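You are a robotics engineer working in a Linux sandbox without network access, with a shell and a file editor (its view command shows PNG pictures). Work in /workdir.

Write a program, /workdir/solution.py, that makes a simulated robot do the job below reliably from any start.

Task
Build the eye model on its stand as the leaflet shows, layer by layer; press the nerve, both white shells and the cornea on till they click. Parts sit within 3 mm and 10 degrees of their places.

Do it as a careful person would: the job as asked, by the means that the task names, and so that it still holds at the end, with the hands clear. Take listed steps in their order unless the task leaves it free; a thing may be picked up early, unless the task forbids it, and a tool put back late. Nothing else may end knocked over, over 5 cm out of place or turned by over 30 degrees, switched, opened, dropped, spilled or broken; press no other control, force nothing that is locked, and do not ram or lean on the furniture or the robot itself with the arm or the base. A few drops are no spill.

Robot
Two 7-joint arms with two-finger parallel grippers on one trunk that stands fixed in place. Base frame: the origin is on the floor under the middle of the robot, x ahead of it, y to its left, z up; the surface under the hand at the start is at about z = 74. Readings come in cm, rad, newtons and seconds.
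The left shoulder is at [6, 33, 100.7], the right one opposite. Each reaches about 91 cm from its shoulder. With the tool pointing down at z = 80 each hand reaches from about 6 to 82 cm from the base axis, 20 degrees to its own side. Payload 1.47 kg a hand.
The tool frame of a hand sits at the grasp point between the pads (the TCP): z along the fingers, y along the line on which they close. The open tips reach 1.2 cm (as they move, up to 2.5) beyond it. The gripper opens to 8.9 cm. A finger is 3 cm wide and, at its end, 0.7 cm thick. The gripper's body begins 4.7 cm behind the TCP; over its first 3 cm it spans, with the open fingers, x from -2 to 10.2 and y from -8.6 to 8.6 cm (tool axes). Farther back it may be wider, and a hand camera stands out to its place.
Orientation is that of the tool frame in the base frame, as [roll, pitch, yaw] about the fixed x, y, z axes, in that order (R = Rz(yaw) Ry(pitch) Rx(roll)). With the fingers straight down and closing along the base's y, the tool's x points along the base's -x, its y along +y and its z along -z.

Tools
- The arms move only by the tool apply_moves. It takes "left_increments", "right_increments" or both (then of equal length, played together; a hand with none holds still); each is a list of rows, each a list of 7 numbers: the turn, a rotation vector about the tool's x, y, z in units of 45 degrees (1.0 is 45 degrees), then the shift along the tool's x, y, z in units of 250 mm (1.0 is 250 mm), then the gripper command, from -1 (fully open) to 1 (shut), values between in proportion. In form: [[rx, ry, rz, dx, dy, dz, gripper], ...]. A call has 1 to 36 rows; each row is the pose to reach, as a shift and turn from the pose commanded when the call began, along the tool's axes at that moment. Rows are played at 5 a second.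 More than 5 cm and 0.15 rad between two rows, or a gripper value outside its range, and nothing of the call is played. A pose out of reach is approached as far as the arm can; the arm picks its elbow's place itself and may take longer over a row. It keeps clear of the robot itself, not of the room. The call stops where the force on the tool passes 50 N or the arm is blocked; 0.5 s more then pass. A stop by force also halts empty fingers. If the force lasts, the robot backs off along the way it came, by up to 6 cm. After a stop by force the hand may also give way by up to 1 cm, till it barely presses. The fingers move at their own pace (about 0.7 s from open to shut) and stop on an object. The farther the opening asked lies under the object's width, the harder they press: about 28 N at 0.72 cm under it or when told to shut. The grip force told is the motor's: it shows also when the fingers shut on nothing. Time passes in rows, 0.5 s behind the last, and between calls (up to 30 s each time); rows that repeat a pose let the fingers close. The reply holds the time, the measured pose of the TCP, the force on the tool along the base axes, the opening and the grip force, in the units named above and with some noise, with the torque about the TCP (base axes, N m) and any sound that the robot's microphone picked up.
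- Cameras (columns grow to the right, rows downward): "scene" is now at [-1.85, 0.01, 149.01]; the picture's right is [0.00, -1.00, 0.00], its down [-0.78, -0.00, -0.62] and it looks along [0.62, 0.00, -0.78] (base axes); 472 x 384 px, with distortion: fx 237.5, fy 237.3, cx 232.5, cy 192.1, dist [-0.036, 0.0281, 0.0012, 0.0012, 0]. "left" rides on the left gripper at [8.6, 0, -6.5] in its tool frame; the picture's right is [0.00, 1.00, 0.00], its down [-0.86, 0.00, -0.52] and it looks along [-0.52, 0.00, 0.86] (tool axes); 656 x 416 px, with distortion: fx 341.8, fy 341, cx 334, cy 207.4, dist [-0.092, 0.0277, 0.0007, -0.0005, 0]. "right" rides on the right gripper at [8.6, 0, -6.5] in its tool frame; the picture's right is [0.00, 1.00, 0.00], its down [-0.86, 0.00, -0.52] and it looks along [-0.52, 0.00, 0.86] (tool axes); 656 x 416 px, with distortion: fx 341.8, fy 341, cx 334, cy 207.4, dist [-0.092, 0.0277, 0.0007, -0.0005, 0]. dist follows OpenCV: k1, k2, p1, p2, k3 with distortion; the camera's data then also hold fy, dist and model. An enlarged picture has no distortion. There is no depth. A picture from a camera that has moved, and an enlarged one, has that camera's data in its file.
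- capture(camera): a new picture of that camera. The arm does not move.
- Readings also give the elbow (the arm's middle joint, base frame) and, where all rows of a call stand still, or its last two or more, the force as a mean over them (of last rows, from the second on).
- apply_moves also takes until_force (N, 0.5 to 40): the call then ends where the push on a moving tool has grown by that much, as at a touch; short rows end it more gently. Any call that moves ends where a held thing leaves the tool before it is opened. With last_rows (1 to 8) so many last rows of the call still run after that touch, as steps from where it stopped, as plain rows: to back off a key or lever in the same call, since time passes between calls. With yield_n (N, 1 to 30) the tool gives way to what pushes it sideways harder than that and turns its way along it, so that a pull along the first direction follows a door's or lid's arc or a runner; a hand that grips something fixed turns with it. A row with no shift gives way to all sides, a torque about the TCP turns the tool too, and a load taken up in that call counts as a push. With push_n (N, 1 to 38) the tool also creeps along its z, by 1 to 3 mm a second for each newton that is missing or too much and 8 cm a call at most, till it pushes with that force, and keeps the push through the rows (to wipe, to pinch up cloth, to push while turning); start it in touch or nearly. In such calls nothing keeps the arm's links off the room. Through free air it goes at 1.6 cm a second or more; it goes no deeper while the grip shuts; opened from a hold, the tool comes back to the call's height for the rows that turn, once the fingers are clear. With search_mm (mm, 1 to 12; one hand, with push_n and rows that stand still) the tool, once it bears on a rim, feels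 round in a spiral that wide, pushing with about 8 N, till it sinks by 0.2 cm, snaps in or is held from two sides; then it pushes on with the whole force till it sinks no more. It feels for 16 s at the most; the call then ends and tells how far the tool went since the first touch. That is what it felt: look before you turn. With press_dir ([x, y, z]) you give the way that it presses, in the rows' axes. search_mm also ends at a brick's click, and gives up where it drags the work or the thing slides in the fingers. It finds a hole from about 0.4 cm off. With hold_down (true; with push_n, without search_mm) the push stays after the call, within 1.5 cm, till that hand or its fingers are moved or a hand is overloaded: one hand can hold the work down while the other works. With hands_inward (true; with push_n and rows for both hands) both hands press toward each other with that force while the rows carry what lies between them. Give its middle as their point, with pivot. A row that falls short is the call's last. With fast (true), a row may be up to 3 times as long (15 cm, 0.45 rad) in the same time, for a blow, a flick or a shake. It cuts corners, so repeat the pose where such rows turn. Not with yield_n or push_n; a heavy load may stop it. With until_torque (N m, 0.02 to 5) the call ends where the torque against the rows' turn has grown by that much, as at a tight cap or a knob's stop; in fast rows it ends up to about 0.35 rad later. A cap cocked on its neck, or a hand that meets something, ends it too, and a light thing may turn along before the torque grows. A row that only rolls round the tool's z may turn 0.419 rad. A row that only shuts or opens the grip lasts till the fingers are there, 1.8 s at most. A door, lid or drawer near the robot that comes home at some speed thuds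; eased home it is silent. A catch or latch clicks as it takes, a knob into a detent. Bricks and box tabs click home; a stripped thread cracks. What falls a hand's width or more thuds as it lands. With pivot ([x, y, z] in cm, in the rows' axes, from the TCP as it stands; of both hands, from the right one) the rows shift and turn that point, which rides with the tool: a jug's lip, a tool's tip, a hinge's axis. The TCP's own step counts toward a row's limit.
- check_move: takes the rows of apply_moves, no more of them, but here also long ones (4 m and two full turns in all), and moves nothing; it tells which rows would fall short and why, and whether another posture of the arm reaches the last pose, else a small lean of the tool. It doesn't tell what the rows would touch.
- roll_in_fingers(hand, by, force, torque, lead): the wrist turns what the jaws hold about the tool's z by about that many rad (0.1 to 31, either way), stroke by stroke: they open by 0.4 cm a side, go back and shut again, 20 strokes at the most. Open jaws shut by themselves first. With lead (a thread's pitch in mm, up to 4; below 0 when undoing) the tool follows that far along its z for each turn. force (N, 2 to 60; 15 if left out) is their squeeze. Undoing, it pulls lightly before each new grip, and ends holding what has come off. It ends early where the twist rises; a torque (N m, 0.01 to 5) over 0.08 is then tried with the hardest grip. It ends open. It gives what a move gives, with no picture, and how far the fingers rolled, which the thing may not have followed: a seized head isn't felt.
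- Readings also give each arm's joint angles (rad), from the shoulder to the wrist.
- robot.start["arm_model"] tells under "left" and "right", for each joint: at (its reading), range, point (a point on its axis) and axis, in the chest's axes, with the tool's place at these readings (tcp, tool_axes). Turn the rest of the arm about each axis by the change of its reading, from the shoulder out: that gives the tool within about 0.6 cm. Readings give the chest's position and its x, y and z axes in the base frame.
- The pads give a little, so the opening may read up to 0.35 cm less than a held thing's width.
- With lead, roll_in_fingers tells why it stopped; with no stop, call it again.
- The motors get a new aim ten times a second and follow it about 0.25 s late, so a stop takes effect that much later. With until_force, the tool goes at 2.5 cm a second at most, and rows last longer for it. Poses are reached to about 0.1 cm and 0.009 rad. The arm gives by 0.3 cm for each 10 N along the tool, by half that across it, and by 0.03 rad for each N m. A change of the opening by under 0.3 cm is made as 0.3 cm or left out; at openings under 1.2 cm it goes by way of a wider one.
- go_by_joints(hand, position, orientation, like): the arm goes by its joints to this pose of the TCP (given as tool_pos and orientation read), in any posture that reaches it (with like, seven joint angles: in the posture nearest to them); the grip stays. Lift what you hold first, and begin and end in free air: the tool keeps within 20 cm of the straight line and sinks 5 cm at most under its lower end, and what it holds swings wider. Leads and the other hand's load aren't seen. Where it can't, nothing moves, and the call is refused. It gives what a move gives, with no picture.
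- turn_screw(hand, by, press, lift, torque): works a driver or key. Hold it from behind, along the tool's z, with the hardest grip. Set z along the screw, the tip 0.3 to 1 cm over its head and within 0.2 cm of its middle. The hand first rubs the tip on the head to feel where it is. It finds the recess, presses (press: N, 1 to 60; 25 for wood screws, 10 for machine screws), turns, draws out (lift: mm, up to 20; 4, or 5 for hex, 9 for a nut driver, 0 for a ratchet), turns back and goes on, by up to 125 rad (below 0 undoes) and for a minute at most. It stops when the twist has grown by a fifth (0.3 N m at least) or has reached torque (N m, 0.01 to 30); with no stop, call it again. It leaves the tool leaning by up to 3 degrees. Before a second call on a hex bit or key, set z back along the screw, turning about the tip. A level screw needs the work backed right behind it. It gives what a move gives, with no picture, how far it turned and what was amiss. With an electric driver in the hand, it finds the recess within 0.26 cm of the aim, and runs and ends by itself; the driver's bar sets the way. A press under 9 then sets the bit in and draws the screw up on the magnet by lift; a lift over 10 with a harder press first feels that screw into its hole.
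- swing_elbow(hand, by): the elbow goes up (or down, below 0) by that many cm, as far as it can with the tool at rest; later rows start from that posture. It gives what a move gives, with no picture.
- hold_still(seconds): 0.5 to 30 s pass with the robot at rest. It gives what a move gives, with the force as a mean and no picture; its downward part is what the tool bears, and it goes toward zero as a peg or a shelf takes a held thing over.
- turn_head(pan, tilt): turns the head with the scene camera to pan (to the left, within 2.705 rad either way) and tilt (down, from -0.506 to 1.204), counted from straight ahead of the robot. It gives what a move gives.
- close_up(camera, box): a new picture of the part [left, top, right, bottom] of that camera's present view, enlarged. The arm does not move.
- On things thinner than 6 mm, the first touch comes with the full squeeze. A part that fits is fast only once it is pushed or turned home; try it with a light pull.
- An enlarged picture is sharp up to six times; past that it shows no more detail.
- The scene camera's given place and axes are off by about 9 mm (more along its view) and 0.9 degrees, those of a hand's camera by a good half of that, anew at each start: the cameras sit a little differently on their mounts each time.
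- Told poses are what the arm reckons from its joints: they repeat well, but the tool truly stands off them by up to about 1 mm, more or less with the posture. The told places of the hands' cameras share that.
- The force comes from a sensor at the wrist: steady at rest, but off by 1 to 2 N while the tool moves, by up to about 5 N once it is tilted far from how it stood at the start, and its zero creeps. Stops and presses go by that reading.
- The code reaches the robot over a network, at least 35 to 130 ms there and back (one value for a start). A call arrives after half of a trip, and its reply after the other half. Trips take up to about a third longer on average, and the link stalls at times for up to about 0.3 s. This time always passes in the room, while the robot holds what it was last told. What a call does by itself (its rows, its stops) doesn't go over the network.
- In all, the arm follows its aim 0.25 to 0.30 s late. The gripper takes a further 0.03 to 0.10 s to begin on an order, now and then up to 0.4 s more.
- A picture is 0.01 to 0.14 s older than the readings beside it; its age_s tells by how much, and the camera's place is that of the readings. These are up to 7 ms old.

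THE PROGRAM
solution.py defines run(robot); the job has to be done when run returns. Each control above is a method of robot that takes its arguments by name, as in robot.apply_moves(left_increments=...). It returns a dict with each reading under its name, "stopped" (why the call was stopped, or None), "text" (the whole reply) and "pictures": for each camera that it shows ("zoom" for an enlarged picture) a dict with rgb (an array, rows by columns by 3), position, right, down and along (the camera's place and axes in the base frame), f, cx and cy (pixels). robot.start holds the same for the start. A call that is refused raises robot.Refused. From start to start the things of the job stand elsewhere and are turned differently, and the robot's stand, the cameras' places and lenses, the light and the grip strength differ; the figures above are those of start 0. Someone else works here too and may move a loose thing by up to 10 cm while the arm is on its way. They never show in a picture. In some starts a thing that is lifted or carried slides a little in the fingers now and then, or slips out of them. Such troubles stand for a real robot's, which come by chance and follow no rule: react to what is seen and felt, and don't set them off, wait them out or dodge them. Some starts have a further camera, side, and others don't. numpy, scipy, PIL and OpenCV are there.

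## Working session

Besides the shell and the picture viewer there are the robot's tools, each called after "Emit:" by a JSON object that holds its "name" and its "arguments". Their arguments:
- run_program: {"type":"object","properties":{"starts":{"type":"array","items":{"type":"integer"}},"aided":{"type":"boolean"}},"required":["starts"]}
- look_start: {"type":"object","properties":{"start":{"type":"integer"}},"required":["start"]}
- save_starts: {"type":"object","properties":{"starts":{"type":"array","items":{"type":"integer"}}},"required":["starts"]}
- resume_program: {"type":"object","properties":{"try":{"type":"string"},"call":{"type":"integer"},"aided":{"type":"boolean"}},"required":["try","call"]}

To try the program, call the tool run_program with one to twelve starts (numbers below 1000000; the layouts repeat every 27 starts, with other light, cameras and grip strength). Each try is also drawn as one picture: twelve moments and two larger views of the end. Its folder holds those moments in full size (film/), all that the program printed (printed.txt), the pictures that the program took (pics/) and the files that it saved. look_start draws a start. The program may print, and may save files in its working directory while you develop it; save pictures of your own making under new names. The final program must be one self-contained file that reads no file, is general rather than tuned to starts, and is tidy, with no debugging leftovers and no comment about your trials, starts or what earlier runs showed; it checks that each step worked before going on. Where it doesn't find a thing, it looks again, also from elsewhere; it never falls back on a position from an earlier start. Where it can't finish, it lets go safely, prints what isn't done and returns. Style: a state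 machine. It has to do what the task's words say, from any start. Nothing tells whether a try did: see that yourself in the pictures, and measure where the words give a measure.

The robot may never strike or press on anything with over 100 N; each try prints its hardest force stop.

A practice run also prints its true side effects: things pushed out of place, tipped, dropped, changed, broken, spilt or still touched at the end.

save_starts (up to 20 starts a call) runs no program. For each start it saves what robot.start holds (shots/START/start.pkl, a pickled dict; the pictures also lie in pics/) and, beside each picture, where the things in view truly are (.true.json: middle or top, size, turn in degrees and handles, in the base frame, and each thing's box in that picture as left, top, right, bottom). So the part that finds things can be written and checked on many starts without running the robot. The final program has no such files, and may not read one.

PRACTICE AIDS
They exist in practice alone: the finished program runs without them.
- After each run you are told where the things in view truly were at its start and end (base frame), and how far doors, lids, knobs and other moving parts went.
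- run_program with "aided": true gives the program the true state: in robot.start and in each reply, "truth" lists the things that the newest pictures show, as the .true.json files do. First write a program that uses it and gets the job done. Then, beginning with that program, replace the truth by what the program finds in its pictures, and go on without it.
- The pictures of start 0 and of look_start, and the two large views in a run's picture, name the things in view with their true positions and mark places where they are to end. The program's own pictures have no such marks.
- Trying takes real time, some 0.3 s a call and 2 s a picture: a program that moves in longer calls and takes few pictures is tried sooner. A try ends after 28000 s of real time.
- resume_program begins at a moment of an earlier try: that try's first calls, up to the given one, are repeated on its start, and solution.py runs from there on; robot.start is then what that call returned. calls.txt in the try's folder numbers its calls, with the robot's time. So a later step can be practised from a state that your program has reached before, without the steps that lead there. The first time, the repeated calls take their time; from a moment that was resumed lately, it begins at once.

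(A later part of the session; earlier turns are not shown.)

```bash
cd /workdir; cat src/10_geometry.py src/20_shapes.py src/30_view.py
```

```text
import functools
import heapq
import itertools

import cv2
import numpy as np
from scipy.spatial.transform import Rotation

# ---------------------------------------------------------------- geometry (cm, base frame)

X, Y, UP = np.eye(3)
HANDS = ("left", "right")


def vec(*values):
    return np.array(values, float)


def norm(v):
    return float(np.linalg.norm(v))


def unit(v):
    return v / np.maximum(np.linalg.norm(v, axis=-1, keepdims=True), 1e-12)


def rotation(rotvec):
    return cv2.Rodrigues(np.asarray(rotvec, float))[0]


def rotvec(matrix):
    return Rotation.from_matrix(matrix).as_rotvec()


def turn(axis, degrees):
    return rotation(unit(axis) * np.radians(degrees))


def angle(a, b):
    return float(np.degrees(np.arccos(np.clip(unit(a) @ unit(b), -1, 1))))


def square_to(v, axis):
    """The unit vector along what is left of v across the axis."""
    rest = v - axis * (v @ axis)
    if norm(rest) < 1e-6:
        rest = np.cross(axis, X if abs(axis[0]) < 0.9 else Y)
    return unit(rest)


def swing(a, b):
    """The least rotation that takes direction a to direction b."""
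    return turn(np.cross(a, square_to(b, a)), angle(a, b))


def frame_on(axis, towards=X):
    """Axes (as columns) with z along the axis and x on the given side."""
    x = square_to(towards, axis)
    return np.column_stack([x, np.cross(axis, x), axis])


def level(v):
    return vec(v[0], v[1], 0)


def heading(v):
    return float(np.degrees(np.arctan2(v[1], v[0])))


def grid(*ranges):
    return np.stack(np.meshgrid(*ranges, indexing="ij"), -1)


class Pose:
    """A frame: its origin and its axes as columns. With @ it places points, frames and bodies."""

    def __init__(self, at=(0, 0, 0), axes=np.eye(3)):
        self.at, self.axes = np.array(at, float), np.array(axes, float)

    def __matmul__(self, other):
        if isinstance(other, np.ndarray):
            return self.at + other @ self.axes.T
        return other.placed(self)

    def placed(self, frame):
        return Pose(frame @ self.at, frame.axes @ self.axes)

    def inverse(self):
        return Pose(-self.at @ self.axes, self.axes.T)

    def shifted(self, by):
        return Pose(self.at + by, self.axes)

    def turned(self, rotate, about):
        return Pose(about + rotate @ (self.at - about), rotate @ self.axes)


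# ---------------------------------------------------------------- shapes of the kit

ARC, SOFT = "arc", "soft"


class Shape:
    """A body of revolution. Its section is a run of (radius, height) corners, along the bottom
    outward, then up and back in. ARC joins two corners by a sphere about the axis; a corner
    after SOFT shows no edge."""

    CELL = 0.02

    def __init__(self, *section):
        self.rims, self.cones, self.spheres, outline = [], [], [], []
        arc = soft = False
        for item in section:
            if item in (ARC, SOFT):
                arc, soft = arc or item == ARC, soft or item == SOFT
                continue
            r, z = item
            if outline:
                r0, z0 = outline[-1]
                if arc:
                    middle = (r * r + z * z - r0 * r0 - z0 * z0) / (2 * (z - z0))
                    radius = np.hypot(r, z - middle)
                    if z > z0:
                        self.spheres.append((radius, middle, z0, z))
                    steps = np.linspace(np.arctan2(z0 - middle, r0), np.arctan2(z - middle, r), 16)
                    outline += [(radius * np.cos(a), middle + radius * np.sin(a)) for a in steps[1:-1]]
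                elif z > z0:
                    self.cones.append((r0, z0, r, z))
            if r > 0 and not soft:
                self.rims.append((r, z))
            outline.append((r, z))
            arc = soft = False
        self.outline = np.array(outline)
        self.radius, self.height = self.outline.max(0)
        self.outline -= (0, self.height / 2)
        self.reach = float(np.hypot(*self.outline.T).max())
        self.depth = self._depth_map()

    def _depth_map(self):
        """Signed distance from the surface (negative inside), over radius and height."""
        size = int((self.reach + 0.5) / self.CELL)
        mask = np.zeros((2 * size + 1, 2 * size + 1), np.uint8)
        for side in (1, -1):
            polygon = self.outline * (side, 1) / self.CELL + size
            cv2.fillPoly(mask, [np.round(polygon * 16).astype(np.int32)], 1, shift=4)
        outside = cv2.distanceTransform(1 - mask, cv2.DIST_L2, 5)
        return (outside - cv2.distanceTransform(mask, cv2.DIST_L2, 5))[:, size:] * self.CELL

    def distance(self, r, z):
        """Signed distance of points given by radius and by height over the middle."""
        size = self.depth.shape[1] - 1
        edge = size * self.CELL
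        r_in, z_in = np.minimum(r, edge), np.clip(z, -edge, edge)
        near = self.depth[(z_in / self.CELL + size + 0.5).astype(int), (r_in / self.CELL + 0.5).astype(int)]
        return np.where((r > edge) | (np.abs(z) > edge), np.maximum(near, np.hypot(r, z) - self.reach), near)

    def edges(self, eye, spacing):
        """Points and tangents of the rims and outlines, in own axes, for an eye at (x, 0, z)."""
        points, tangents, low = [], [], vec(0, 0, self.height / 2)
        eye = eye + low

        def circle(centre, radius, u, v):
            a = np.linspace(0, 2 * np.pi, max(8, int(2 * np.pi * radius / spacing)), endpoint=False)[:, None]
            return centre + radius * (np.cos(a) * u + np.sin(a) * v), np.cos(a) * v - np.sin(a) * u

        for r, z in self.rims:
            p, t = circle(UP * z, r, X, Y)
            points.append(p)
            tangents.append(t)
        for radius, middle, z0, z1 in self.spheres:
            sight = eye - UP * middle
            sine = min(radius / norm(sight), 0.99)
            p, t = circle(UP * middle + unit(sight) * radius * sine, radius * np.sqrt(1 - sine ** 2),
                          Y, np.cross(unit(sight), Y))
            keep = (p[:, 2] > z0) & (p[:, 2] < z1)
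            points.append(p[keep])
            tangents.append(t[keep])
        for r0, z0, r1, z1 in self.cones:
            cosine = (r0 + (r1 - r0) * (eye[2] - z0) / (z1 - z0)) / max(eye[0], 1e-6)
            count = int(np.hypot(r1 - r0, z1 - z0) / spacing)
            if abs(cosine) < 1 and count:
                for side in (-1, 1):
                    out = vec(cosine, side * np.sqrt(1 - cosine ** 2), 0)
                    a, b = out * r0 + UP * z0, out * r1 + UP * z1
                    points.append(a + (b - a) * (np.arange(count)[:, None] + 0.5) / count)
                    tangents.append(np.tile(unit(b - a), (count, 1)))
        return np.vstack(points) - low, np.vstack(tangents)


SHAPES = {
    "stand": Shape((0, 0), (5.55, 0), (5.55, 0.97), SOFT, (5.3, 1.2), SOFT, (1.31, 1.2), (1.3, 2.4), (0.63, 2.4),
                   SOFT, (0.53, 2.27), SOFT, (0.53, 1.2), (0, 1.2)),
    "nerve": Shape((0, 0), (0.41, 0), SOFT, (0.5, 0.09), (0.5, 1.1), (0.775, 1.09), SOFT, (0.79, 1.12), SOFT, (0.79, 3.95),
                   (0.74, 4.01), SOFT, (0.4, 4.03),
                   SOFT, (0.4, 4.53), (0.33, 4.61), (0, 4.61)),
    "back shell": Shape((0, 0), (0.95, 0), (0.95, 0.61), ARC, (2.95, 3.4), (2.655, 3.4), ARC, SOFT, (1.1, 1.05),
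                        (0, 1.05)),
    "choroid": Shape((0, 0), (1.11, 0), ARC, SOFT, (2.595, 2.35), (2.6, 2.665), (2.378, 2.715), SOFT, (2.37, 2.35),
                     ARC, SOFT, (1.1, 0.3), (0, 0.3)),
    "retina": Shape((0, 0), (1.03, 0), ARC, SOFT, (2.295, 2.05), (2.295, 2.665), (2.056, 2.725), SOFT, (2.06, 2.05),
                    ARC, SOFT, (1.0, 0.3), (0, 0.3)),
    "vitreous": Shape((0, 0), (0.9, 0), ARC, (1.7, 2.75), SOFT, (1.1, 2.75), ARC, (0, 2.5)),
    "lens": Shape((0, 0), ARC, (1.055, 0.26), (1.055, 0.66), ARC, (0, 0.93)),
    "ring": Shape((1.1, 0), (1.73, 0), (1.73, 0.9), (1.49, 0.9), (1.46, 0.65), (1.1, 0.65)),
    "iris": Shape((0.51, 0), (1.378, 0), (1.378, 0.4), (0.51, 0.4)),
    "front shell": Shape((2.655, 0), (2.955, 0), ARC, (1.345, 2.63), (1.35, 2.3), ARC, SOFT, (2.655, 0)),
    "cornea": Shape((0, 0), (1.28, 0), SOFT, (1.31, 0.3), (1.457, 0.3), (1.457, 0.7), ARC, (0, 1.36)),
}
GLASS = ("vitreous", "cornea")
REVERSIBLE = ("lens", "iris")


class Body:
    """A shape somewhere: the middle of its height and the direction of its top."""

    def __init__(self, name, centre, axis=UP):
        self.name, self.shape = name, SHAPES[name]
        self.centre, self.axis = np.array(centre, float), unit(np.array(axis, float))

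    def placed(self, frame):
        return Body(self.name, frame @ self.centre, frame.axes @ self.axis)

    def at_height(self, z):
        """The point of the axis that lies z over the body's bottom."""
        return self.centre + self.axis * (z - self.shape.height / 2)

    def tilt(self):
        return angle(self.axis, UP)

    def lowest(self):
        r, z = self.shape.outline.T
        return self.centre[2] + float(np.min(z * self.axis[2] - r * np.hypot(*self.axis[:2])))

    def distance(self, points):
        offset = points - self.centre
        z = offset @ self.axis
        return self.shape.distance(np.sqrt(np.maximum((offset ** 2).sum(-1) - z * z, 0)), z)

    def hides(self, points, eye, margin=0.0):
        """Which of the points the body covers for that eye."""
        rays = unit(eye - points)
        nearest = ((self.centre - points) * rays).sum(1, keepdims=True)
        steps = nearest + np.arange(-self.shape.reach, self.shape.reach, 0.1)
        gap = self.distance(points[:, None] + steps[..., None] * rays[:, None])
        return ((gap < margin - 0.03) & (steps > 0.05)).any(1)

    def edges(self, eye, spacing):
        """Points and tangents of the edges that the eye sees, and which of them outline tinted glass.
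        The inner edges of the cornea are mostly reflections and are left out."""
        axes = frame_on(self.axis, eye - self.centre)
        points, tangents = self.shape.edges((eye - self.centre) @ axes, spacing)
        points, tangents = self.centre + points @ axes.T, tangents @ axes.T
        across = unit(np.cross(tangents, points - eye))
        outward = np.sign(((points - self.centre) * across).sum(1, keepdims=True))
        outline = ((across * outward) @ (points - eye).T).max(1) < 0.02
        seen = np.abs((tangents * unit(points - eye)).sum(1)) < 0.9
        if self.name == "cornea":
            seen &= outline
        elif self.name != "vitreous":
            seen &= ~self.hides(points, eye)
        return points[seen], (tangents * outward)[seen], (outline & (self.name in GLASS))[seen]


# ---------------------------------------------------------------- pictures

CAMERA = Pose((8.6, 0, -6.5), np.column_stack([Y, unit(vec(-0.8564, 0, -0.5163)), unit(vec(-0.5163, 0, 0.8564))]))
WIDEST = 8.88
PAD = 1.5  # half of a finger's width
GLASS_TINT = vec(-5.0, 3.5, 1.5)  # weights on log red, green and blue


def tip_depth(opening):
    """How far the fingertips reach beyond the TCP; they swing on an arc."""
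    return np.sqrt(30.25 - (opening / 2 - 0.9) ** 2) - 3.0


def finger_thickness(behind_tip):
    return np.interp(behind_tip, (0, 1.0, 2.2, 3.8, 6.0), (0.7, 0.75, 1.35, 1.5, 3.5))


class Camera:
    """Where a hand's camera sits in the frame of the fingers, and what it shows for the bare table."""

    def __init__(self):
        self.mount = CAMERA
        self.white = np.zeros(3)


class View:
    """A picture, with the pose and the opening of the hand that took it."""

    def __init__(self, picture, camera, opening):
        u, _, vt = np.linalg.svd(np.column_stack([picture["right"], picture["down"], picture["along"]]))
        self.tool = Pose(picture["position"], u @ vt) @ CAMERA.inverse()
        self.camera, self.opening, self.maps = camera, opening, {}
        self.focal = vec(picture["f"], picture.get("fy", picture["f"]))
        self.middle = vec(picture["cx"], picture["cy"])
        self.lens = picture.get("dist")
        self.image = cv2.GaussianBlur(picture["rgb"].astype(np.float32), (0, 0), 0.7) + 14
        self.size = vec(*self.image.shape[1::-1])

    @property
    def eye(self):
        return self.tool @ self.camera.mount.at

    def pixel_at(self, point):
        """The width of a pixel, in cm, at that point."""
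        return norm(point - self.eye) / self.focal[0]

    def project(self, points):
        seen = (self.tool @ self.camera.mount).inverse() @ points
        flat = np.clip(seen[..., :2] / np.maximum(seen[..., 2:], 0.1), -3, 3)
        if self.lens is not None:
            k1, k2, p1, p2 = self.lens[:4]
            r2, xy = (flat ** 2).sum(-1, keepdims=True), flat[..., :1] * flat[..., 1:]
            skew = 2 * xy * (p1, p2) + (r2 + 2 * flat ** 2) * (p2, p1)
            flat = flat * (1 + k1 * r2 + k2 * r2 ** 2) + skew
        return flat * self.focal + self.middle

    def sample(self, points):
        """The colours at a two-dimensional array of points."""
        pixels = self.project(points).astype(np.float32)
        return cv2.remap(self.image, pixels, None, cv2.INTER_LINEAR, borderMode=cv2.BORDER_REPLICATE)

    def frames(self, points):
        pixels = self.project(points)
        return ((pixels > 2) & (pixels < self.size - 3)).all(-1)

    def shows(self, points, margin=0.1):
        """Which points are in the picture and not behind a finger."""
        eye = self.camera.mount.at
        rays = self.tool.inverse() @ points - eye
        clear = self.frames(points)
        for x in np.linspace(-PAD - margin, PAD + margin, 7):
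            part = (x - eye[0]) / np.minimum(rays[..., 0], -1e-6)
            out = np.abs(eye[1] + part * rays[..., 1]) - self.opening / 2
            behind = tip_depth(self.opening) - eye[2] - part * rays[..., 2]
            clear &= ~((part < 1) & (behind > -margin) & (out > -margin) & (out < finger_thickness(behind) + margin))
        return clear

    def find_edges(self, points, tangents, tinted, reach):
        """For each point of a model: the direction across its edge, how far off the picture has it, and how clearly."""
        across = unit(np.cross(tangents, points - self.eye))
        pixel = self.pixel_at(points.mean(0))
        reach = max(reach, 3 * pixel)
        steps = np.linspace(-reach, reach, 2 * int(min(reach / pixel, 16)) + 5)
        line = points[:, None] + steps[:, None] * across[:, None]
        side = tangents[:, None] * max(0.03, pixel)
        profile = sum(self.sample(line + k * side) for k in (-1, 0, 1))
        profile /= profile.mean(1, keepdims=True)
        rise = np.linalg.norm(profile[:, :-2] - profile[:, 2:], axis=2)
        if np.any(tinted):
            tint = cv2.GaussianBlur(np.log(profile) @ GLASS_TINT, (5, 1), 0.8)
            rise[tinted] = np.maximum(tint[:, :-2] - tint[:, 2:], 0)[tinted]
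        peaks = (rise[:, 1:-1] >= rise[:, 2:]) & (rise[:, 1:-1] > rise[:, :-2])
        merit = peaks * rise[:, 1:-1] * np.exp(-2 * (steps[2:-2] / reach) ** 2)
        best, each = merit.argmax(1), np.arange(len(points))
        before, top, after = (rise[each, best + k] for k in range(3))
        between = np.clip(0.5 * (before - after) / np.minimum(before - 2 * top + after, -1e-9), -1, 1)
        clearness = (merit.max(1) > 0) * top ** 2 / (top ** 2 + 0.07 ** 2)
        return across, steps[best + 2] + between * (steps[1] - steps[0]), clearness
```

```bash
cd /workdir; cat src/32_fit.py src/34_survey.py
```

```text
# ---------------------------------------------------------------- measuring things in pictures

FINE = (0.25, 0.2, 0.15, 0.1, 0.08, 0.08)

# Edges of the wide-open fingers, as pairs of end points; the other finger is their mirror image.
FINGER_EDGES = np.array([
    [(-1.512, 4.46, -2.4), (-1.512, 4.46, 0.8)],
    [(-1.2, 4.53, 1.2), (1.1, 4.53, 1.2)],
    [(1.6, 5.14, -0.2), (1.6, 5.14, 0.9)],
    [(1.513, 4.75, 1.037), (1.513, 5.0, 1.037)],
    [(0.87, 5.77, -2.6), (0.87, 5.77, -1.0)]])


def finger_edges():
    points, tangents = [], []
    for start, end in np.concatenate([FINGER_EDGES, FINGER_EDGES * (1, -1, 1)]):
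        count = int(norm(end - start) / 0.08)
        points.append(np.linspace(start, end, count))
        tangents.append(np.tile(unit(end - start), (count, 1)))
    return np.vstack(points), np.vstack(tangents)


def seen_edges(body, view, others):
    points, tangents, tinted = body.edges(view.eye, 0.1 + body.shape.radius / 50)
    seen = view.shows(points)
    for other in others:
        if norm(np.cross(other.centre - view.eye, unit(body.centre - view.eye))) < body.shape.reach + other.shape.reach:
            seen &= ~other.hides(points, view.eye, 0.04)
    return points[seen], tangents[seen], tinted[seen]


def fit(body, views, others=(), reaches=FINE, slack=(1.0, 30.0)):
    """Moves the body till its edges lie on those of the pictures. The slack (cm, degrees) says how far
    the first guess may be off. The result tells how much of its edges was found (support, 0 to 1)."""
    guess, drifts = body, np.zeros((len(views), 3))
    unsure = [0.0001 * norm(view.eye - body.centre) ** 2 if len(views) > 1 else 1e-4 for view in views]
    prior = 1 / np.repeat([slack[0], np.radians(slack[1]), *unsure], 3) ** 2
    for reach in reaches:
        normal = np.diag(prior)
        wish = prior * np.concatenate([guess.centre - body.centre, np.cross(body.axis, guess.axis), -drifts.ravel()])
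        found = []
        for k, view in enumerate(views):
            points, tangents, tinted = seen_edges(body, view, others)
            if len(points) < 8:
                continue
            across, miss, clearness = view.find_edges(points + drifts[k], tangents, tinted, reach)
            noise = max(0.02, 0.4 * view.pixel_at(body.centre))
            slopes = np.zeros((len(points), len(prior)))
            slopes[:, :6] = np.hstack([across, np.cross(points - body.centre, across)])
            slopes[:, 6 + 3 * k:9 + 3 * k] = across
            weighted = slopes.T * clearness / (1 + (miss / max(reach / 4, noise)) ** 2) / (2 * noise) ** 2
            normal += weighted @ slopes
            wish += weighted @ miss
            found.append(clearness * np.exp(-0.5 * (miss / (1.5 * noise)) ** 2))
        step = np.linalg.solve(normal, wish)
        body = Body(body.name, body.centre + step[:3], rotation(step[3:6]) @ body.axis)
        drifts += step[6:].reshape(-1, 3)
    found = np.concatenate(found or [[0.0]])
    body.support, body.merit = float(found.mean()), float((found - 0.3).sum())
    return body


def share_in_view(body, view):
    return float(view.shows(facing_grid(view, body.centre, 0.7 * body.shape.reach, 0.35 * body.shape.reach)[0]).mean())


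def facing_grid(view, centre, half, cell):
    """A square of points round the centre that faces the camera, and its two axes."""
    axes = frame_on(unit(view.eye - centre))[:, :2].T
    steps = np.arange(-round(half / cell), round(half / cell) + 1) * cell
    return centre + grid(steps, steps) @ axes, axes


class Patch:
    """A piece of a picture round a point, turned to face the camera, in which a shape is searched."""

    TURNS = 24

    def __init__(self, view, name, near, leeway):
        shape = SHAPES[name]
        self.name, self.near, self.eye, self.templates = name, near, view.eye, {}
        self.towards, self.cell = unit(view.eye - near), 0.045 + shape.radius / 70
        points, self.axes = facing_grid(view, near, shape.reach * 1.25 + leeway + 0.2, self.cell)
        image = cv2.resize(view.sample(cv2.resize(points, None, fx=2, fy=2)), points.shape[:2], interpolation=cv2.INTER_AREA)
        maps = np.where(view.shows(points), self._edge_maps(np.log(image), name in GLASS) - 0.3, 0)
        self.span, self.middle = int(leeway / self.cell), len(points) // 2
        self.windows = np.lib.stride_tricks.sliding_window_view(maps.astype(np.float32), (2 * self.span + 1,) * 2, axis=(1, 2))

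    def _edge_maps(self, image, with_tint):
        """For each direction, how near each pixel is to an edge across it; then the same for tint that ends there."""
        rows, columns = np.gradient(cv2.GaussianBlur(image, (0, 0), 0.7), axis=(0, 1))
        turns = np.arange(self.TURNS) * 2 * np.pi / self.TURNS
        slopes = [(rows * np.cos(a) + columns * np.sin(a), columns * np.cos(a) - rows * np.sin(a)) for a in turns]
        rises = [np.linalg.norm(across, axis=2) - 1.3 * np.linalg.norm(along, axis=2)
                 for across, along in slopes[:self.TURNS // 2]] * 2
        if with_tint:
            rises += [-across @ GLASS_TINT - 1.3 * np.abs(along @ GLASS_TINT) for across, along in slopes]
        rises = np.maximum(rises, 0).astype(np.float32) ** 2
        return np.array([cv2.GaussianBlur(rise / (rise + 0.04 ** 2), (0, 0), 0.7) for rise in rises])

    def _template(self, polar):
        if polar not in self.templates:
            axis = self.towards * np.cos(np.radians(polar)) + self.axes[0] * np.sin(np.radians(polar))
            points, tangents, tinted = Body(self.name, self.near, axis).edges(self.eye, 2.5 * self.cell)
            nearness = norm(self.eye - self.near) / ((self.eye - points) @ self.towards)
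            self.templates[polar] = ((points - self.near) @ self.axes.T @ (1, 1j) * nearness / self.cell,
                                     np.angle(np.cross(tangents, points - self.eye) @ self.axes.T @ (1, 1j)), tinted)
        return self.templates[polar]

    def match(self, axis):
        """The best score of the shape with this axis, and a point on the ray through its middle."""
        spots, normals, tinted = self._template(3 * round(angle(axis, self.towards) / 3))
        spin = np.angle(self.axes @ axis @ (1, 1j))
        spots = spots * np.exp(1j * spin) + (self.middle - self.span + 0.5) * (1 + 1j)
        kinds = np.round((normals + spin) * self.TURNS / (2 * np.pi)).astype(int) % self.TURNS + self.TURNS * tinted
        score = self.windows[kinds, spots.real.astype(int), spots.imag.astype(int)].sum(0)
        best = np.unravel_index(score.argmax(), score.shape)
        return score[best], self.near + (np.array(best) - self.span) * self.cell @ self.axes


def directions_near(axis, degrees, step=9.0):
    axes, found = frame_on(axis), []
    for polar in np.radians(np.arange(0, degrees + 0.1, step)):
        spins = np.linspace(0, 2 * np.pi, int(360 / step * np.sin(polar)) + 2)[:-1]
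        found += [axes @ vec(np.sin(polar) * np.cos(a), np.sin(polar) * np.sin(a), np.cos(polar)) for a in spins]
    return found


def search(guess, views, leeway, degrees, others=(), tries=3):
    """The pose that explains the pictures best, among all shifts and tilts round the guess."""
    views = [view for view in views if share_in_view(guess, view) > 0.55]
    patches = [Patch(view, guess.name, guess.centre, leeway) for view in views]

    def ranked(axes):
        results = []
        for axis in axes:
            normal, wish, total = np.eye(3) * 0.005, guess.centre * 0.005, 0
            for patch in patches:
                score, point = patch.match(axis)
                ray = unit(point - patch.eye)
                off_ray = np.eye(3) - np.outer(ray, ray)
                normal, wish, total = normal + off_ray, wish + off_ray @ point, total + score
            results.append((total, Body(guess.name, np.linalg.solve(normal, wish), axis)))
        return [body for _, body in sorted(results, key=lambda result: -result[0])]

    starts = []
    for body in ranked(directions_near(guess.axis, min(degrees, 90) if guess.name in REVERSIBLE else degrees)):
        if len(starts) < tries and all(angle(body.axis, start.axis) > 14 for start in starts):
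            starts.append(body)
    starts = ranked([guess.axis]) + [ranked(directions_near(start.axis, 6, 3))[0] for start in starts]
    fits = [fit(body, views, others, (0.15, 0.15, 0.12, 0.1, 0.08), (0.4, 8)) for body in starts]
    return max(fits, key=lambda body: body.merit - abs(body.merit) * angle(body.axis, guess.axis) / 600)


def calibrate(camera, finger_views, body=None, body_views=(), reaches=FINE):
    """Finds the camera's mount from the fingers and from a body that stood still for several views."""
    fingers = finger_edges()
    prior = 1 / np.concatenate([[0.6] * 3, [0.015] * 3, [1.0] * 3, [0.005] * 3, [0.012] * 3 * len(body_views)]) ** 2
    for reach in reaches:
        normal, wish = np.diag(prior), np.zeros(len(prior))
        wish[:6] = prior[:6] * np.concatenate([CAMERA.at - camera.mount.at, rotvec(CAMERA.axes @ camera.mount.axes.T)])
        for k, view in enumerate([*body_views, *finger_views]):
            on_body = k < len(body_views)
            points, tangents = seen_edges(body, view, ())[:2] if on_body else (view.tool @ fingers[0], fingers[1] @ view.tool.axes.T)
            if len(points) < 8:
                continue
            across, miss, clearness = view.find_edges(points, tangents, False, reach)
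            slopes = np.zeros((len(points), len(prior)))
            slopes[:, :6] = -np.hstack([across @ view.tool.axes, np.cross(points - view.eye, across) @ view.tool.axes])
            if on_body:
                slopes[:, 6:12] = np.hstack([across, np.cross(points - body.centre, across)])
                slopes[:, 12 + 3 * k:15 + 3 * k] = across
            weighted = slopes.T * clearness ** 2 / (1 + (miss / max(reach / 5, 0.015)) ** 2) / 0.03 ** 2
            normal += weighted @ slopes
            wish += weighted @ miss
        step = np.linalg.solve(normal, wish)
        camera.mount = Pose(camera.mount.at + step[:3], rotation(step[3:6]) @ camera.mount.axes)
        if body_views:
            body = Body(body.name, body.centre + step[6:9], body.axis)
    return body


def calibrate_roughly(camera, views):
    """Tries all small shifts of the camera for the one that puts the fingers on edges of the pictures."""
    points, tangents = finger_edges()
    across = unit(np.cross(tangents, points - CAMERA.at)) * 0.06
    camera.mount = CAMERA
    for cell in (0.12, 0.04):
        steps = np.arange(-12, 13) * cell if cell > 0.1 else np.arange(-3, 4) * cell
        shifts = grid(steps, steps, steps * 1.2).reshape(-1, 3) @ CAMERA.axes.T
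        spots, score = points[::4] - shifts[:, None], 0
        for view in views:
            rise = np.log(view.sample(view.tool @ (spots + across[::4])) / view.sample(view.tool @ (spots - across[::4]))).mean(2)
            score = score + np.tanh(2 * np.abs(rise)).sum(1)
        camera.mount = camera.mount.shifted(shifts[score.argmax()])
    calibrate(camera, views, reaches=(0.2, 0.15, 0.12, 0.1))


# ---------------------------------------------------------------- finding things on the table

CELL = 0.25
MAP = grid(np.arange(25, 100, CELL), np.arange(-65, 65, CELL))

# Ranges of log(red / green), log(green / blue) and log brightness, each relative to the bare table.
WHITE, CLEAR = ((-0.02, 0.14), (-0.04, 0.11), (-0.15, 9)), ((-0.24, -0.02), (-0.17, 0.02), (-0.35, 9))
COLOURS = {
    "stand": ((-0.1, 0.15), (-0.2, 0.1), (-9, -0.7)),
    "nerve": ((-0.05, 0.33), (0.45, 9), (-1.2, 9)),
    "back shell": WHITE,
    "choroid": ((0.25, 9), (-0.15, 0.2), (-9, -0.65)),
    "retina": ((0.35, 9), (0.28, 9), (-1.6, 9)),
    "vitreous": CLEAR,
    "lens": ((-0.06, 0.18), (0.0, 0.45), (0.15, 9)),
    "ring": ((0.25, 9), (-0.3, 0.1), (-0.9, 9)),
    "iris": ((-9, -0.2), (-9, -0.12), (-1.5, 9)),
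    "front shell": WHITE,
    "cornea": CLEAR,
    "board": ((-0.12, 0.1), (-0.16, 0.05), (-9, -0.32)),
    "fixture": ((-0.07, 0.1), (-0.14, 0.05), (-0.2, 9)),
}

BOARD = vec(9.5, 8.5, 0.8)  # half length, half width, thickness
# What stands on each board: place, outer radius, inner radius and height.
FIXTURES = (
    ((4.9, 4.2, 0.4, 0, 0.6), (-4.75, 4.2, 1.05, 0, 0.8), (-6.2, -4.5, 0.88, 0.5, 1.1), (-1.0, -4.5, 0.8, 0, 0.8),
     (4.95, -4.5, 1.97, 1.65, 0.25)),
    ((5.5, 4.5, 1.87, 1.55, 0.25), (-0.55, 4.5, 1.74, 1.4, 0.25), (-6.2, 4.5, 0.5, 0, 0.8), (-5.5, -4.5, 1.64, 1.35, 0.25)))


def map_points(z):
    return np.dstack([MAP, np.full(MAP.shape[:2], z)])


def map_index(points):
    index = np.round((points[..., :2] - MAP[0, 0]) / CELL).astype(int)
    return tuple(np.moveaxis(np.clip(index, 0, np.array(MAP.shape[:2]) - 1), -1, 0))


def disc(radius):
    return cv2.getStructuringElement(cv2.MORPH_ELLIPSE, (2 * int(radius / CELL) + 1,) * 2)


def hues(view, points):
    colour = np.log(view.sample(points)) - view.camera.white
    return colour @ np.array([[1, 0, 1 / 3], [-1, 1, 1 / 3], [0, -1, 1 / 3]])


def from_above(view, z):
    """The map as the view shows it if all lay at height z: its hues, where it is covered, and where it is bare
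    table. That is what is smooth and can be flooded from the near side without crossing an edge."""
    z = round(z, 1)
    if z not in view.maps:
        points = map_points(z)
        covered = view.shows(points, 0.25) & (np.linalg.norm(points - view.eye, axis=2) < 2.2 * (view.eye[2] - z))
        hue = cv2.GaussianBlur(hues(view, points).astype(np.float32), (0, 0), 0.6)
        slope = np.linalg.norm(np.stack(np.gradient(hue, axis=(0, 1))), axis=(0, 3))
        smooth = covered & (slope < 0.045) & (np.abs(hue[..., :2]).max(2) < 0.13) & (hue[..., 2] > -0.6)
        count, labels, stats, _ = cv2.connectedComponentsWithStats(
            cv2.morphologyEx(smooth.astype(np.uint8), cv2.MORPH_OPEN, disc(0.5)), connectivity=4)
        near = np.unique(labels[MAP[..., 0] < view.eye[0] + 6])
        table = [k for k in near if k and stats[k, 4] * CELL ** 2 > 30 and hue[labels == k, 2].mean() > -0.35]
        view.maps[z] = hue, covered, np.isin(labels, table)
    return view.maps[z]


def likeness(name, hue):
    low, high = np.array(COLOURS[name], np.float32).T
    return np.clip(0.5 + np.minimum(hue - low, high - hue) / (0.03, 0.03, 0.2), 0, 1).prod(-1)


def colour_map(name, views, z):
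    """For each place of the map, the share of the views covering it that show this colour; and where any covers it."""
    maps = [from_above(view, z) for view in views]
    count = sum(covered.astype(np.float32) for _, covered, _ in maps)
    total = sum(likeness(name, hue) * (covered & ~bare) for hue, covered, bare in maps)
    return (total / np.maximum(count, 1)).astype(np.float32), count > 0


def candidates(name, views, table, allowed, count=5):
    """Places where a blot has the colour and the size of the part, best first."""
    shape, z = SHAPES[name], table + (1.2 if name == "stand" else 2.0)
    alike = colour_map(name, views, z)[0]
    radius = max(shape.radius, 1.2)
    inner, outer = (cv2.filter2D(alike, -1, disc(r).astype(np.float32)) for r in (radius, shape.reach + 2))
    score = inner / disc(radius).sum() - (outer - inner) / (disc(shape.reach + 2).sum() - disc(radius).sum())
    score *= allowed
    found = []
    while len(found) < count and score.max() > 0.12:
        place = MAP[np.unravel_index(score.argmax(), score.shape)]
        found.append(vec(*place, z))
        score[np.linalg.norm(MAP - place, axis=2) < shape.reach + 1] = 0
    return found


def colour_share(body, view):
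    """How much of the body's middle has its colour."""
    points = facing_grid(view, body.centre, 0.7 * body.shape.radius, 0.1)[0]
    return float(likeness(body.name, cv2.blur(hues(view, points), (3, 3))).mean())


def find_boards(views, table):
    """The two dark boards, each as its pose and its fixtures."""
    dark, covered = colour_map("board", views, table + 0.6)
    dark, light = (dark - 0.5) * covered, cv2.blur(colour_map("fixture", views, table + 1.2)[0], (2, 2))
    steps = grid(*[np.arange(-56, 57) * CELL] * 2)
    yaws, scores = np.arange(-42, 43, 3), []
    for yaw in yaws:
        out = (np.abs(steps @ turn(UP, yaw)[:2, :2]) - BOARD[:2]).max(2)
        band = -np.sign(out) * np.clip(1.5 - np.abs(out), 0, 1)
        scores.append(cv2.filter2D(dark, -1, (band / np.abs(band).sum()).astype(np.float32)))
    scores, boards = np.array(scores), []
    around = np.array([turn(UP, a) @ X for a in range(0, 360, 20)])
    shifts = grid(*[np.arange(-5, 6) * CELL] * 2, [0]).reshape(-1, 1, 3)
    while len(boards) < 2 and scores.max() > 0.15:
        k, *index = np.unravel_index(scores.argmax(), scores.shape)
        place = vec(*MAP[tuple(index)], table + BOARD[2])
        scores[:, np.linalg.norm(MAP - place[:2], axis=2) < 16] = 0
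        choices = []
        for fixtures, flip, yaw in itertools.product(FIXTURES, (0, 180), yaws[k] + np.arange(-6, 7, 1.5)):
            pose = Pose(place, turn(UP, yaw + flip))
            on, off = (np.vstack([vec(x, y, 0) + around * ((outer + inner) / 2 if inside else outer + 0.6)
                                  for x, y, outer, inner, _ in fixtures]) for inside in (True, False))
            gleam = (light[map_index(pose @ on + shifts)] - light[map_index(pose @ off + shifts)]).sum(1) - 4 * np.linalg.norm(shifts[:, 0], axis=1)
            choices.append((gleam.max() - flip / 36, pose.shifted(shifts[gleam.argmax(), 0]), fixtures))
        boards.append(max(choices, key=lambda choice: choice[0])[1:])
    return boards


def heights_of_the_rest(known):
    """How high things are taken to be where the map shows neither table nor kit. What has table behind it
    is low. What hides all behind it, as the leaflet does, rises steeply from its foot."""
    known = cv2.morphologyEx(known.astype(np.uint8), cv2.MORPH_CLOSE, disc(1.5)) > 0
    last = np.where(known, MAP[..., 0], 0).max(0).astype(np.float32)
    last = np.maximum(cv2.morphologyEx(last[None], cv2.MORPH_CLOSE, np.ones((1, int(10 / CELL) | 1)))[0], 50)
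    behind = MAP[..., 0] > last
    rise = [2.75 * CELL * cv2.distanceTransform(area.astype(np.uint8), cv2.DIST_L2, 5) for area in (behind, ~known)]
    return np.maximum(np.minimum(rise[0], 27), np.minimum(rise[1], 7.5) * (MAP[..., 0] > 42))
```

```bash
cd /workdir; cat src/36_scene.py src/40_hand.py src/50_plan.py
```

```text
# ---------------------------------------------------------------- what is where

class Part:
    """How a part is handled. Its bottom ends at seat over the table. The pads pinch it at height
    pinch and reach past that by one of the bites. It may be let go as high as drop over its seat.
    A part that clicks is pressed at height press_at with the fingers press_opening apart."""

    def __init__(self, name, seat, pinch, bites, drop, press_at, press_opening, clicks=False):
        self.name, self.seat, self.pinch, self.bites, self.drop = name, seat, pinch, bites, drop
        self.press_at, self.press_opening, self.clicks = press_at, press_opening, clicks
        self.shape = SHAPES[name]
        self.width = 2 * self.shape.radius


PARTS = (
    Part("nerve", 1.3, 3.5, (0.75,), 0.0, 4.61, 0.0, clicks=True),
    Part("back shell", 5.32, 3.35, (1.0, 0.6), 0.0, 3.4, 4.9, clicks=True),
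    Part("choroid", 6.37, 2.5, (0.35,), 0.6, 2.7, 4.3),
    Part("retina", 6.67, 2.45, (0.35,), 0.6, 2.7, 3.7),
    Part("vitreous", 6.97, 1.85, (0.25,), 1.1, 2.75, 2.2),
    Part("lens", 9.47, 0.5, (0.25,), 0.3, 0.93, 0.0),
    Part("ring", 9.72, 0.6, (0.4, 0.25), 0.2, 0.9, 2.5),
    Part("iris", 10.37, 0.25, (0.2,), 0.4, 0.4, 0.0),
    Part("front shell", 8.72, 0.3, (0.15,), 0.1, 2.63, 2.0, clicks=True),
    Part("cornea", 11.04, 0.55, (0.2,), 0.1, 1.36, 0.0, clicks=True),
)
LYING_NERVE = Part("nerve", 1.3, 0.9, (0.55, 0.4), 0.0, 4.61, 0.0)


def hand_boxes(opening):
    """The hand without its fingers, as boxes in the tool frame: body, camera and wrist."""
    span = max(opening / 2 + 4.2, 6.0)
    return np.array([[(-2, -span, -11), (2, span, -4.7)], [(2, -3, -10), (10.2, 3, -4.7)], [(-4.4, -4.4, -30), (4.4, 4.4, -11)]])


class Scene:
    """The table, the boards, the stand with what is built on it, the loose parts, and the height of all else."""

    def __init__(self):
        self.table, self.boards, self.built, self.loose = 74.0, [], [], {}
        self.heights = np.zeros(MAP.shape[:2])
        self.giver = None
        self.bare = np.zeros(MAP.shape[:2], bool)

    def seat(self, part):
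        return Body(part.name, self.built[0].at_height(part.seat + part.shape.height / 2))

    def move_model(self, by):
        self.built = [Body(body.name, body.centre + by, body.axis) for body in self.built]

    def others(self, name):
        return [body for body in (*self.built, *self.loose.values()) if body.name != name]

    def room(self, points, without=None):
        """How far the nearest of the points is from anything but the part named."""
        height = self.heights[map_index(points)]
        over = points[:, 2] - self.table - height
        room = np.where(height > 0, over / 2, over).min()
        for pose, fixtures in self.boards:
            local = pose.inverse() @ points[points[:, 2] < self.table + 5]
            if len(local):
                out = np.abs(local[:, :2]) - BOARD[:2]
                room = min(room, np.maximum(out.max(1), local[:, 2]).min())
                for x, y, outer, inner, top in fixtures:
                    r = np.hypot(local[:, 0] - x, local[:, 1] - y)
                    room = min(room, np.maximum(np.maximum(r - outer, inner - r) - 0.2, local[:, 2] - top).min())
        if self.giver:
            half = self.giver.opening / 2 + 1.5
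            local = self.giver.pose.inverse() @ points
            for low, high in (*hand_boxes(self.giver.opening), [(-PAD, -half, -4.7), (PAD, half, tip_depth(self.giver.opening))]):
                room = min(room, np.maximum(low - local, local - high).max(1).min())
        for body in self.others(without):
            near = points[((points - body.centre) ** 2).sum(1) < (body.shape.reach + 3) ** 2]
            if len(near):
                room = min(room, body.distance(near).min())
        return float(min(room, 3.0))


# ---------------------------------------------------------------- the hands

FINGERS_DOWN = np.diag([-1.0, 1.0, -1.0])
TIDY_POSTURE = [0.1, -0.3, 0.0, 2.2, 0.0, 1.2, -2.6]


def tool_axes(yaw, lean=0.0):
    """Fingers down with the camera towards the robot, turned by yaw; a lean lowers the camera."""
    return turn(UP, yaw) @ FINGERS_DOWN @ turn(Y, -lean)


class Slipped(Exception):
    """What a hand held has left its fingers."""


class Hand:
    """One arm. Poses are those of the fingers, as the hand's camera reports them."""

    def __init__(self, robot, side):
        self.robot, self.side, self.sign = robot, side, 1 if side == "left" else -1
        self.shoulder = vec(*robot.start["chest position"]) + robot.start["arm_model"][side]["point"][0]
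        self.camera, self.offset, self.asked = Camera(), Pose(), WIDEST
        self._note(robot.start)

    def _note(self, reply):
        self.reply = reply
        self.told = Pose(reply[self.side + "_tool_pos"],
                         Rotation.from_euler("xyz", reply[self.side + "_orientation"]).as_matrix())
        self.pose = self.told @ self.offset
        self.opening = reply[self.side + "_opening"]
        self.joints = reply[self.side + "_joint angles"]

    def look(self):
        view = View(self.robot.capture(camera=self.side)["pictures"][self.side], self.camera, self.opening)
        self.pose, self.offset = view.tool, self.told.inverse() @ view.tool
        return view

    def zoom(self, point, radius):
        """An enlarged picture of what lies round the point, or None if the camera doesn't face it."""
        wide = View(self.robot.start["pictures"][self.side], self.camera, self.opening)
        wide.tool = self.pose
        if not wide.frames(point):
            return None
        around = wide.project(point + radius * frame_on(unit(point - wide.eye))[:, :2].T[[0, 0, 1, 1]] * vec(1, -1, 1, -1)[:, None])
        middle = wide.project(point)
        half = max(np.linalg.norm(around - middle, axis=1).max(), 20)
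        box = np.concatenate([np.maximum(middle - half, 0), np.minimum(middle + half, wide.size)])
        view = View(self.robot.close_up(camera=self.side, box=box.tolist())["pictures"]["zoom"], self.camera, self.opening)
        self.pose, self.offset = view.tool, self.told.inverse() @ view.tool
        return view

    def winding(self, pose):
        """How far the wrist is rolled from its stop (0 to 360 degrees), and the tool's lean as a rotation vector."""
        lean = swing(-UP, pose.axes[:, 2])
        yaw = heading(-lean.T @ pose.axes[:, 0])
        return self.sign * (yaw - self._bearing(pose.at, lean)) % 360, rotvec(lean)

    def spare_reach(self, pose):
        """How much farther the wrist could go from the shoulder."""
        along = pose.axes[:, 2]
        arm = pose.at - 24.68 * along - self.shoulder
        return 64.87 - np.hypot(arm @ along, norm(np.cross(arm, along)) - 7.6)

    def wrist_bend(self, pose):
        """How far the tool is bent down from the line of the forearm, as a sine. Near 0 the wrist flips over."""
        arm = pose.at - 24.68 * pose.axes[:, 2] - self.shoulder
        out = unit(level(arm))
        arm -= 7.6 * square_to(out, pose.axes[:, 2])
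        length = np.clip(norm(arm), 6, 65)
        pitch = np.arccos((length ** 2 + 314) / (70.2 * length)) - np.arctan2(arm[2], arm @ out) + 0.22
        return -pose.axes[:, 2] @ (out * np.sin(pitch) + UP * np.cos(pitch))

    def _bearing(self, at, lean):
        return heading(at + 25 * lean[:, 2] - self.shoulder)

    def path(self, goals, step, degrees):
        """Poses through the goals. The wrist rolls the way round that stays off its stop."""
        at, (wound, lean) = self.pose.at, self.winding(self.pose)
        wound += 360 * round((180 + np.degrees(self.joints[6]) - wound) / 360)
        poses = []
        for goal in goals:
            goal_wound, goal_lean = self.winding(goal)
            if abs(goal_wound - wound) > 335:
                goal_wound -= np.copysign(360, goal_wound - wound)
            swept = abs(self.sign * (goal_wound - wound) + self._bearing(goal.at, rotation(goal_lean))
                        - self._bearing(at, rotation(lean))) + np.degrees(norm(goal_lean - lean))
            count = int(max(norm(goal.at - at) / step, swept / degrees)) + 1
            start_yaw = self._bearing(at, rotation(lean)) + self.sign * wound
            goal_yaw = self._bearing(goal.at, rotation(goal_lean)) + self.sign * goal_wound
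            for k in np.arange(1, count + 1) / count:
                axes = rotation(lean + k * (goal_lean - lean)) @ tool_axes(start_yaw + k * (goal_yaw - start_yaw))
                poses.append(Pose(at + k * (goal.at - at), axes))
            at, wound, lean = goal.at, goal_wound, goal_lean
        return poses

    def _rows(self, poses, start, openings=None):
        rows, turned = [], np.zeros(3)
        for pose, opening in zip(poses, openings or [self.asked] * len(poses)):
            step = start.inverse() @ pose
            short = rotvec(step.axes)
            turned = min((short, short - 2 * np.pi * unit(short)), key=lambda way: norm(way - turned))
            grip = float(np.clip(1 - 2 * opening / WIDEST, -1, 1))
            rows.append([*(turned / (np.pi / 4)).tolist(), *(step.at / 25).tolist(), grip])
        return {self.side + "_increments": rows}

    def _play(self, poses, openings=None, **options):
        self._note(self.robot.apply_moves(**self._rows(poses, self.pose, openings), **options))
        if "left the tool" in (self.reply["stopped"] or ""):
            raise Slipped
        return not self.reply["stopped"]

    def reaches(self, *goals):
        reply = self.robot.check_move(**self._rows(self.path(goals, 30, 40), self.pose))
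        return not any("fall short" in key for key in reply)

    def go(self, *goals, step=4.0, opening=None, **options):
        """Moves through the goals; tells whether the last one was reached."""
        self.asked = self.asked if opening is None else min(opening, WIDEST)
        poses = self.path(goals, step, 8.0)
        for first in range(0, len(poses), 22):
            if not self._play(poses[first:first + 22], **options):
                return False
        return norm(self.pose.at - goals[-1].at) < 0.4 and norm(rotvec(self.pose.axes.T @ goals[-1].axes)) < 0.04

    def go_by_joints(self, goal):
        try:
            self._note(self.robot.go_by_joints(hand=self.side, position=goal.at.tolist(), like=TIDY_POSTURE,
                                               orientation=Rotation.from_matrix(goal.axes).as_euler("xyz").tolist()))
        except self.robot.Refused:
            return self.go(goal)
        return not self.reply["stopped"]

    def set_fingers(self, opening, step=0.35):
        """Opens or shuts the fingers gently."""
        start, self.asked = self.opening, min(opening, WIDEST)
        count = min(int(abs(self.asked - start) / step) + 1, 8)
        openings = np.linspace(start, self.asked, count + 1)[1:].tolist() + [self.asked]
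        self._play([self.pose] * len(openings), openings)

    def push(self, force, rows=4, **options):
        self._play([self.pose] * rows, push_n=force, **options)


# ---------------------------------------------------------------- planning

@functools.lru_cache(None)
def finger_points(opening, margin=0.0):
    """Points on the fingers in the tool frame; a margin makes them wider and thicker, but no longer."""
    x, out, behind = grid(np.linspace(-1, 1, 9), (0, 0.5, 1), (0, 0.5, 1.2, 2.2, 3.2, 4.2, 5.2)).reshape(-1, 3).T
    finger = np.column_stack([x * (PAD + margin), opening / 2 + out * (finger_thickness(behind) + margin), tip_depth(opening) - behind])
    return np.vstack([finger, finger * (1, -1, 1)])


@functools.lru_cache(None)
def body_points(opening):
    """Points on the rest of the hand, its camera and its wrist."""
    faces = []
    for low, high in hand_boxes(opening):
        points = grid(*[np.linspace(a, b, int((b - a) / 1.8) + 2) for a, b in zip(low, high)]).reshape(-1, 3)
        faces.append(points[((points == low) | (points == high)).any(1)])
    return np.vstack(faces)


def hand_room(scene, pose, opening, without=None):
    """The room round the hand; its body counts as a centimetre thicker than it is."""
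    opening = round(opening, 1)
    return min(scene.room(pose @ finger_points(opening), without), scene.room(pose @ body_points(opening)) - 1.0)


def crowding(room, enough=0.8):
    """A cost that grows as the room round the hand shrinks, and steeply once there is none."""
    return 10 * max(enough - room, 0) + 300 * max(0.1 - room, 0)


def strain(hand, pose):
    """A cost for how near the pose is to what the arm can't do."""
    wound, lean = hand.winding(pose)
    spare = hand.spare_reach(pose)
    if spare < 0.6 or not 12 < wound < 348:
        return np.inf
    return (2 * max(3 - spare, 0) + 100 * max(0.35 - hand.wrist_bend(pose), 0) + 0.02 * abs(wound - 45) + 0.2 * max(25 - wound, 0)
            + 0.08 * np.degrees(norm(lean)))


def cheapest_first(options, extra_cost, limit=70.0):
    """Gives (cost, option) in order of the whole cost. The dear extra cost is worked out only where it can matter."""
    heap = [(cost, k, False) for k, (cost, _) in enumerate(options) if cost < limit]
    heapq.heapify(heap)
    while heap and heap[0][0] < limit:
        cost, k, whole = heapq.heappop(heap)
        if whole:
            yield cost, options[k][1]
        else:
            heapq.heappush(heap, (cost + extra_cost(options[k][1]), k, True))


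def approach(pose):
    """The way out of a grasp: upward, between the pads."""
    return square_to(UP, pose.axes[:, 1])


def raised(hand, pose, by):
    """The pose lifted, and drawn in towards the shoulder where the arm would be too short."""
    lifted = pose.shifted(approach(pose) * by)
    return lifted.shifted(unit(level(hand.shoulder - pose.at)) * 1.2 * max(0.8 - hand.spare_reach(lifted), 0))


def lookouts(scene, hand, point, distance, apart_from=()):
    """Poses from which the hand's camera sees the point, away from the given eyes."""
    options = []
    for yaw, lean in itertools.product(range(0, 360, 15), (0, 12, 24)):
        axes = tool_axes(yaw, lean)
        pose = Pose(point - axes @ (CAMERA @ (UP * distance)), axes)
        if all(norm(pose @ CAMERA.at - eye) > 0.42 * distance for eye in apart_from):
            options.append((strain(hand, pose), pose))
    return cheapest_first(options, lambda pose: crowding(hand_room(scene, pose, WIDEST), 2.0))


def placements(scene, hand, part, held, target):
    """Poses of the hand that bring what it holds onto the target, or as little above it as the fingers allow."""
    upright = swing(FINGERS_DOWN @ held.axis, target.axis) @ FINGERS_DOWN
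    options = []
    for yaw in range(0, 360, 10) if angle(upright[:, 2], -UP) < 56 else ():
        axes = turn(UP, yaw) @ upright
        pose = Pose(target.centre - axes @ held.centre, axes)
        options.append((strain(hand, pose) + strain(hand, pose.shifted(UP * 3)) / 4, pose))

    def extra_cost(pose):
        drop = release_height(scene, part, pose)
        body = body_points(round(part.width, 1))
        return 8 * drop + 150 * max(drop - part.drop - 0.1, 0) + crowding(scene.room(pose @ body) - 1.0)

    return cheapest_first(options, extra_cost)


def release_height(scene, part, pose):
    """How far over the pose the fingers can open without touching anything."""
    fingers = np.vstack([finger_points(round(part.width + gap, 1)) for gap in (-0.2, 0.5)])
    height = 0.0
    while height < 3:
        missing = 0.05 - scene.room(pose @ fingers + UP * height, part.name)
        if missing <= 0.005:
            break
        height += max(missing, 0.03)
    return height


def spot_for(scene, hand, part, near):
    """The part as it would rest on a free piece of table, well within the hand's reach."""
    free = scene.bare.copy()
    for body in scene.others(part.name):
        free &= np.linalg.norm(MAP - body.centre[:2], axis=2) > body.shape.reach
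    room = cv2.distanceTransform(free.astype(np.uint8), cv2.DIST_L2, 5) * CELL
    away = np.linalg.norm(MAP - hand.shoulder[:2], axis=2)
    cost = 5 * np.maximum(part.shape.reach + 4 - room, 0) + 0.5 * np.abs(away - 55) + 0.15 * np.linalg.norm(MAP - near[:2], axis=2)
    place = vec(*MAP[np.unravel_index(cost.argmin(), cost.shape)], scene.table)
    return Body(part.name, place + UP * part.shape.height / 2)


class Grasp:
    def __init__(self, hand, pose, held):
        self.hand, self.pose, self.held = hand, pose, held
        self.opening = None


def grasps(scene, hand, part, body, relay_cost=25.0):
    """Ways to take the part, best first. One from which it can't go onto the model costs the relay."""
    options, onward = [], {}
    leans = np.arange(67.5, 113, 7.5) if part is LYING_NERVE else np.arange(-52.5, 53, 7.5)
    leans = np.concatenate([leans, -leans]) if part is LYING_NERVE else leans
    spins = frame_on(body.axis, UP if body.tilt() > 3 else X)
    for spin, lean in itertools.product(range(0, 360, 15), leans):
        axes = spins @ tool_axes(spin, lean)
        if axes[2, 2] > -0.57 or abs(axes[2, 1]) > 0.5:
            continue
        low_side = round(-np.clip(2 * axes[2, 0], -1.1, 1.1), 1)
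        for bite, x in itertools.product(part.bites, {0.0, 0.0 if part is LYING_NERVE else low_side}):
            pose = Pose(body.at_height(part.pinch) - axes @ vec(x, 0, tip_depth(part.width) - bite), axes)
            cost = (strain(hand, pose) + 10 * (part.bites[0] - bite) + abs(x) + 8 * abs(axes[2, 1])
                    + 0.15 * abs(abs(lean) - np.abs(leans).mean() * (part is LYING_NERVE)))
            options.append((cost, Grasp(hand, pose, pose.inverse() @ body)))

    def opening_cost(pose, gap):
        opening = round(part.width + gap, 1)
        thin, thick = (scene.room(pose @ finger_points(opening, margin), part.name) for margin in (0.0, 0.4))
        return crowding(thin, 0) + 15 * max(min(thin, 0.1) - thick, 0) + 4 * (1.4 - gap)

    def extra_cost(grasp):
        pose, width = grasp.pose, round(part.width, 1)
        cost, grasp.opening = min((opening_cost(pose, gap), width + gap) for gap in (1.4, 0.7))
        cost += crowding(scene.room(pose @ finger_points(width), part.name), 0) + crowding(scene.room(pose @ body_points(width + 1.4)) - 1)
        if part is LYING_NERVE:
            return cost
        key = (grasp.hand.side, *np.round(grasp.held.centre, 2), *np.round(grasp.held.axis, 2))
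        if key not in onward and cost < 100:
            onward[key] = next(placements(scene, grasp.hand, part, grasp.held, scene.seat(part)), (np.inf,))[0]
        return cost + min(onward.get(key, np.inf), relay_cost)

    return cheapest_first(options, extra_cost, 100.0)


def offering(scene, hand, held):
    """The pose in which the hand holds the nerve upright for the other one."""
    upright = swing(FINGERS_DOWN @ held.axis, UP) @ FINGERS_DOWN
    axes = turn(UP, -90 * hand.sign - heading(upright[:, 2])) @ upright
    return Pose(vec(48, 2 * hand.sign, scene.table + 13 - 7 * min(axes[2, 0], 0)) - axes @ held.centre, axes)


def routes(scene, hand, goal, held=None):
    """Ways to the goal that keep the hand, and what it holds, clear of everything."""
    def room(pose):
        free = hand_room(scene, pose, max(hand.opening, hand.asked), held and held.name)
        return min(free, scene.room(pose @ held.centre[None], held.name) - held.shape.reach + 1) if held else free

    def waypoint(pose, height, inward):
        pose = pose.shifted(UP * max(scene.table + height - pose.at[2], 0) + unit(level(hand.shoulder - pose.at)) * inward)
        return raised(hand, pose, 0)

    enough = min(1.6, room(hand.pose) - 0.15, room(goal) - 0.15)
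    ways = [[goal]]
    for inward, height in itertools.product((0, 8, 16), (12, 17, 23, 30)):
        first, last = waypoint(hand.pose, height, inward), waypoint(goal, height, inward)
        ways += [[last, goal], [first, goal], [first, last, goal]]
    for way in ways:
        if all(hand.spare_reach(pose) > 0.1 and room(pose) >= enough for pose in hand.path(way, 2.0, 10.0)):
            yield way
```

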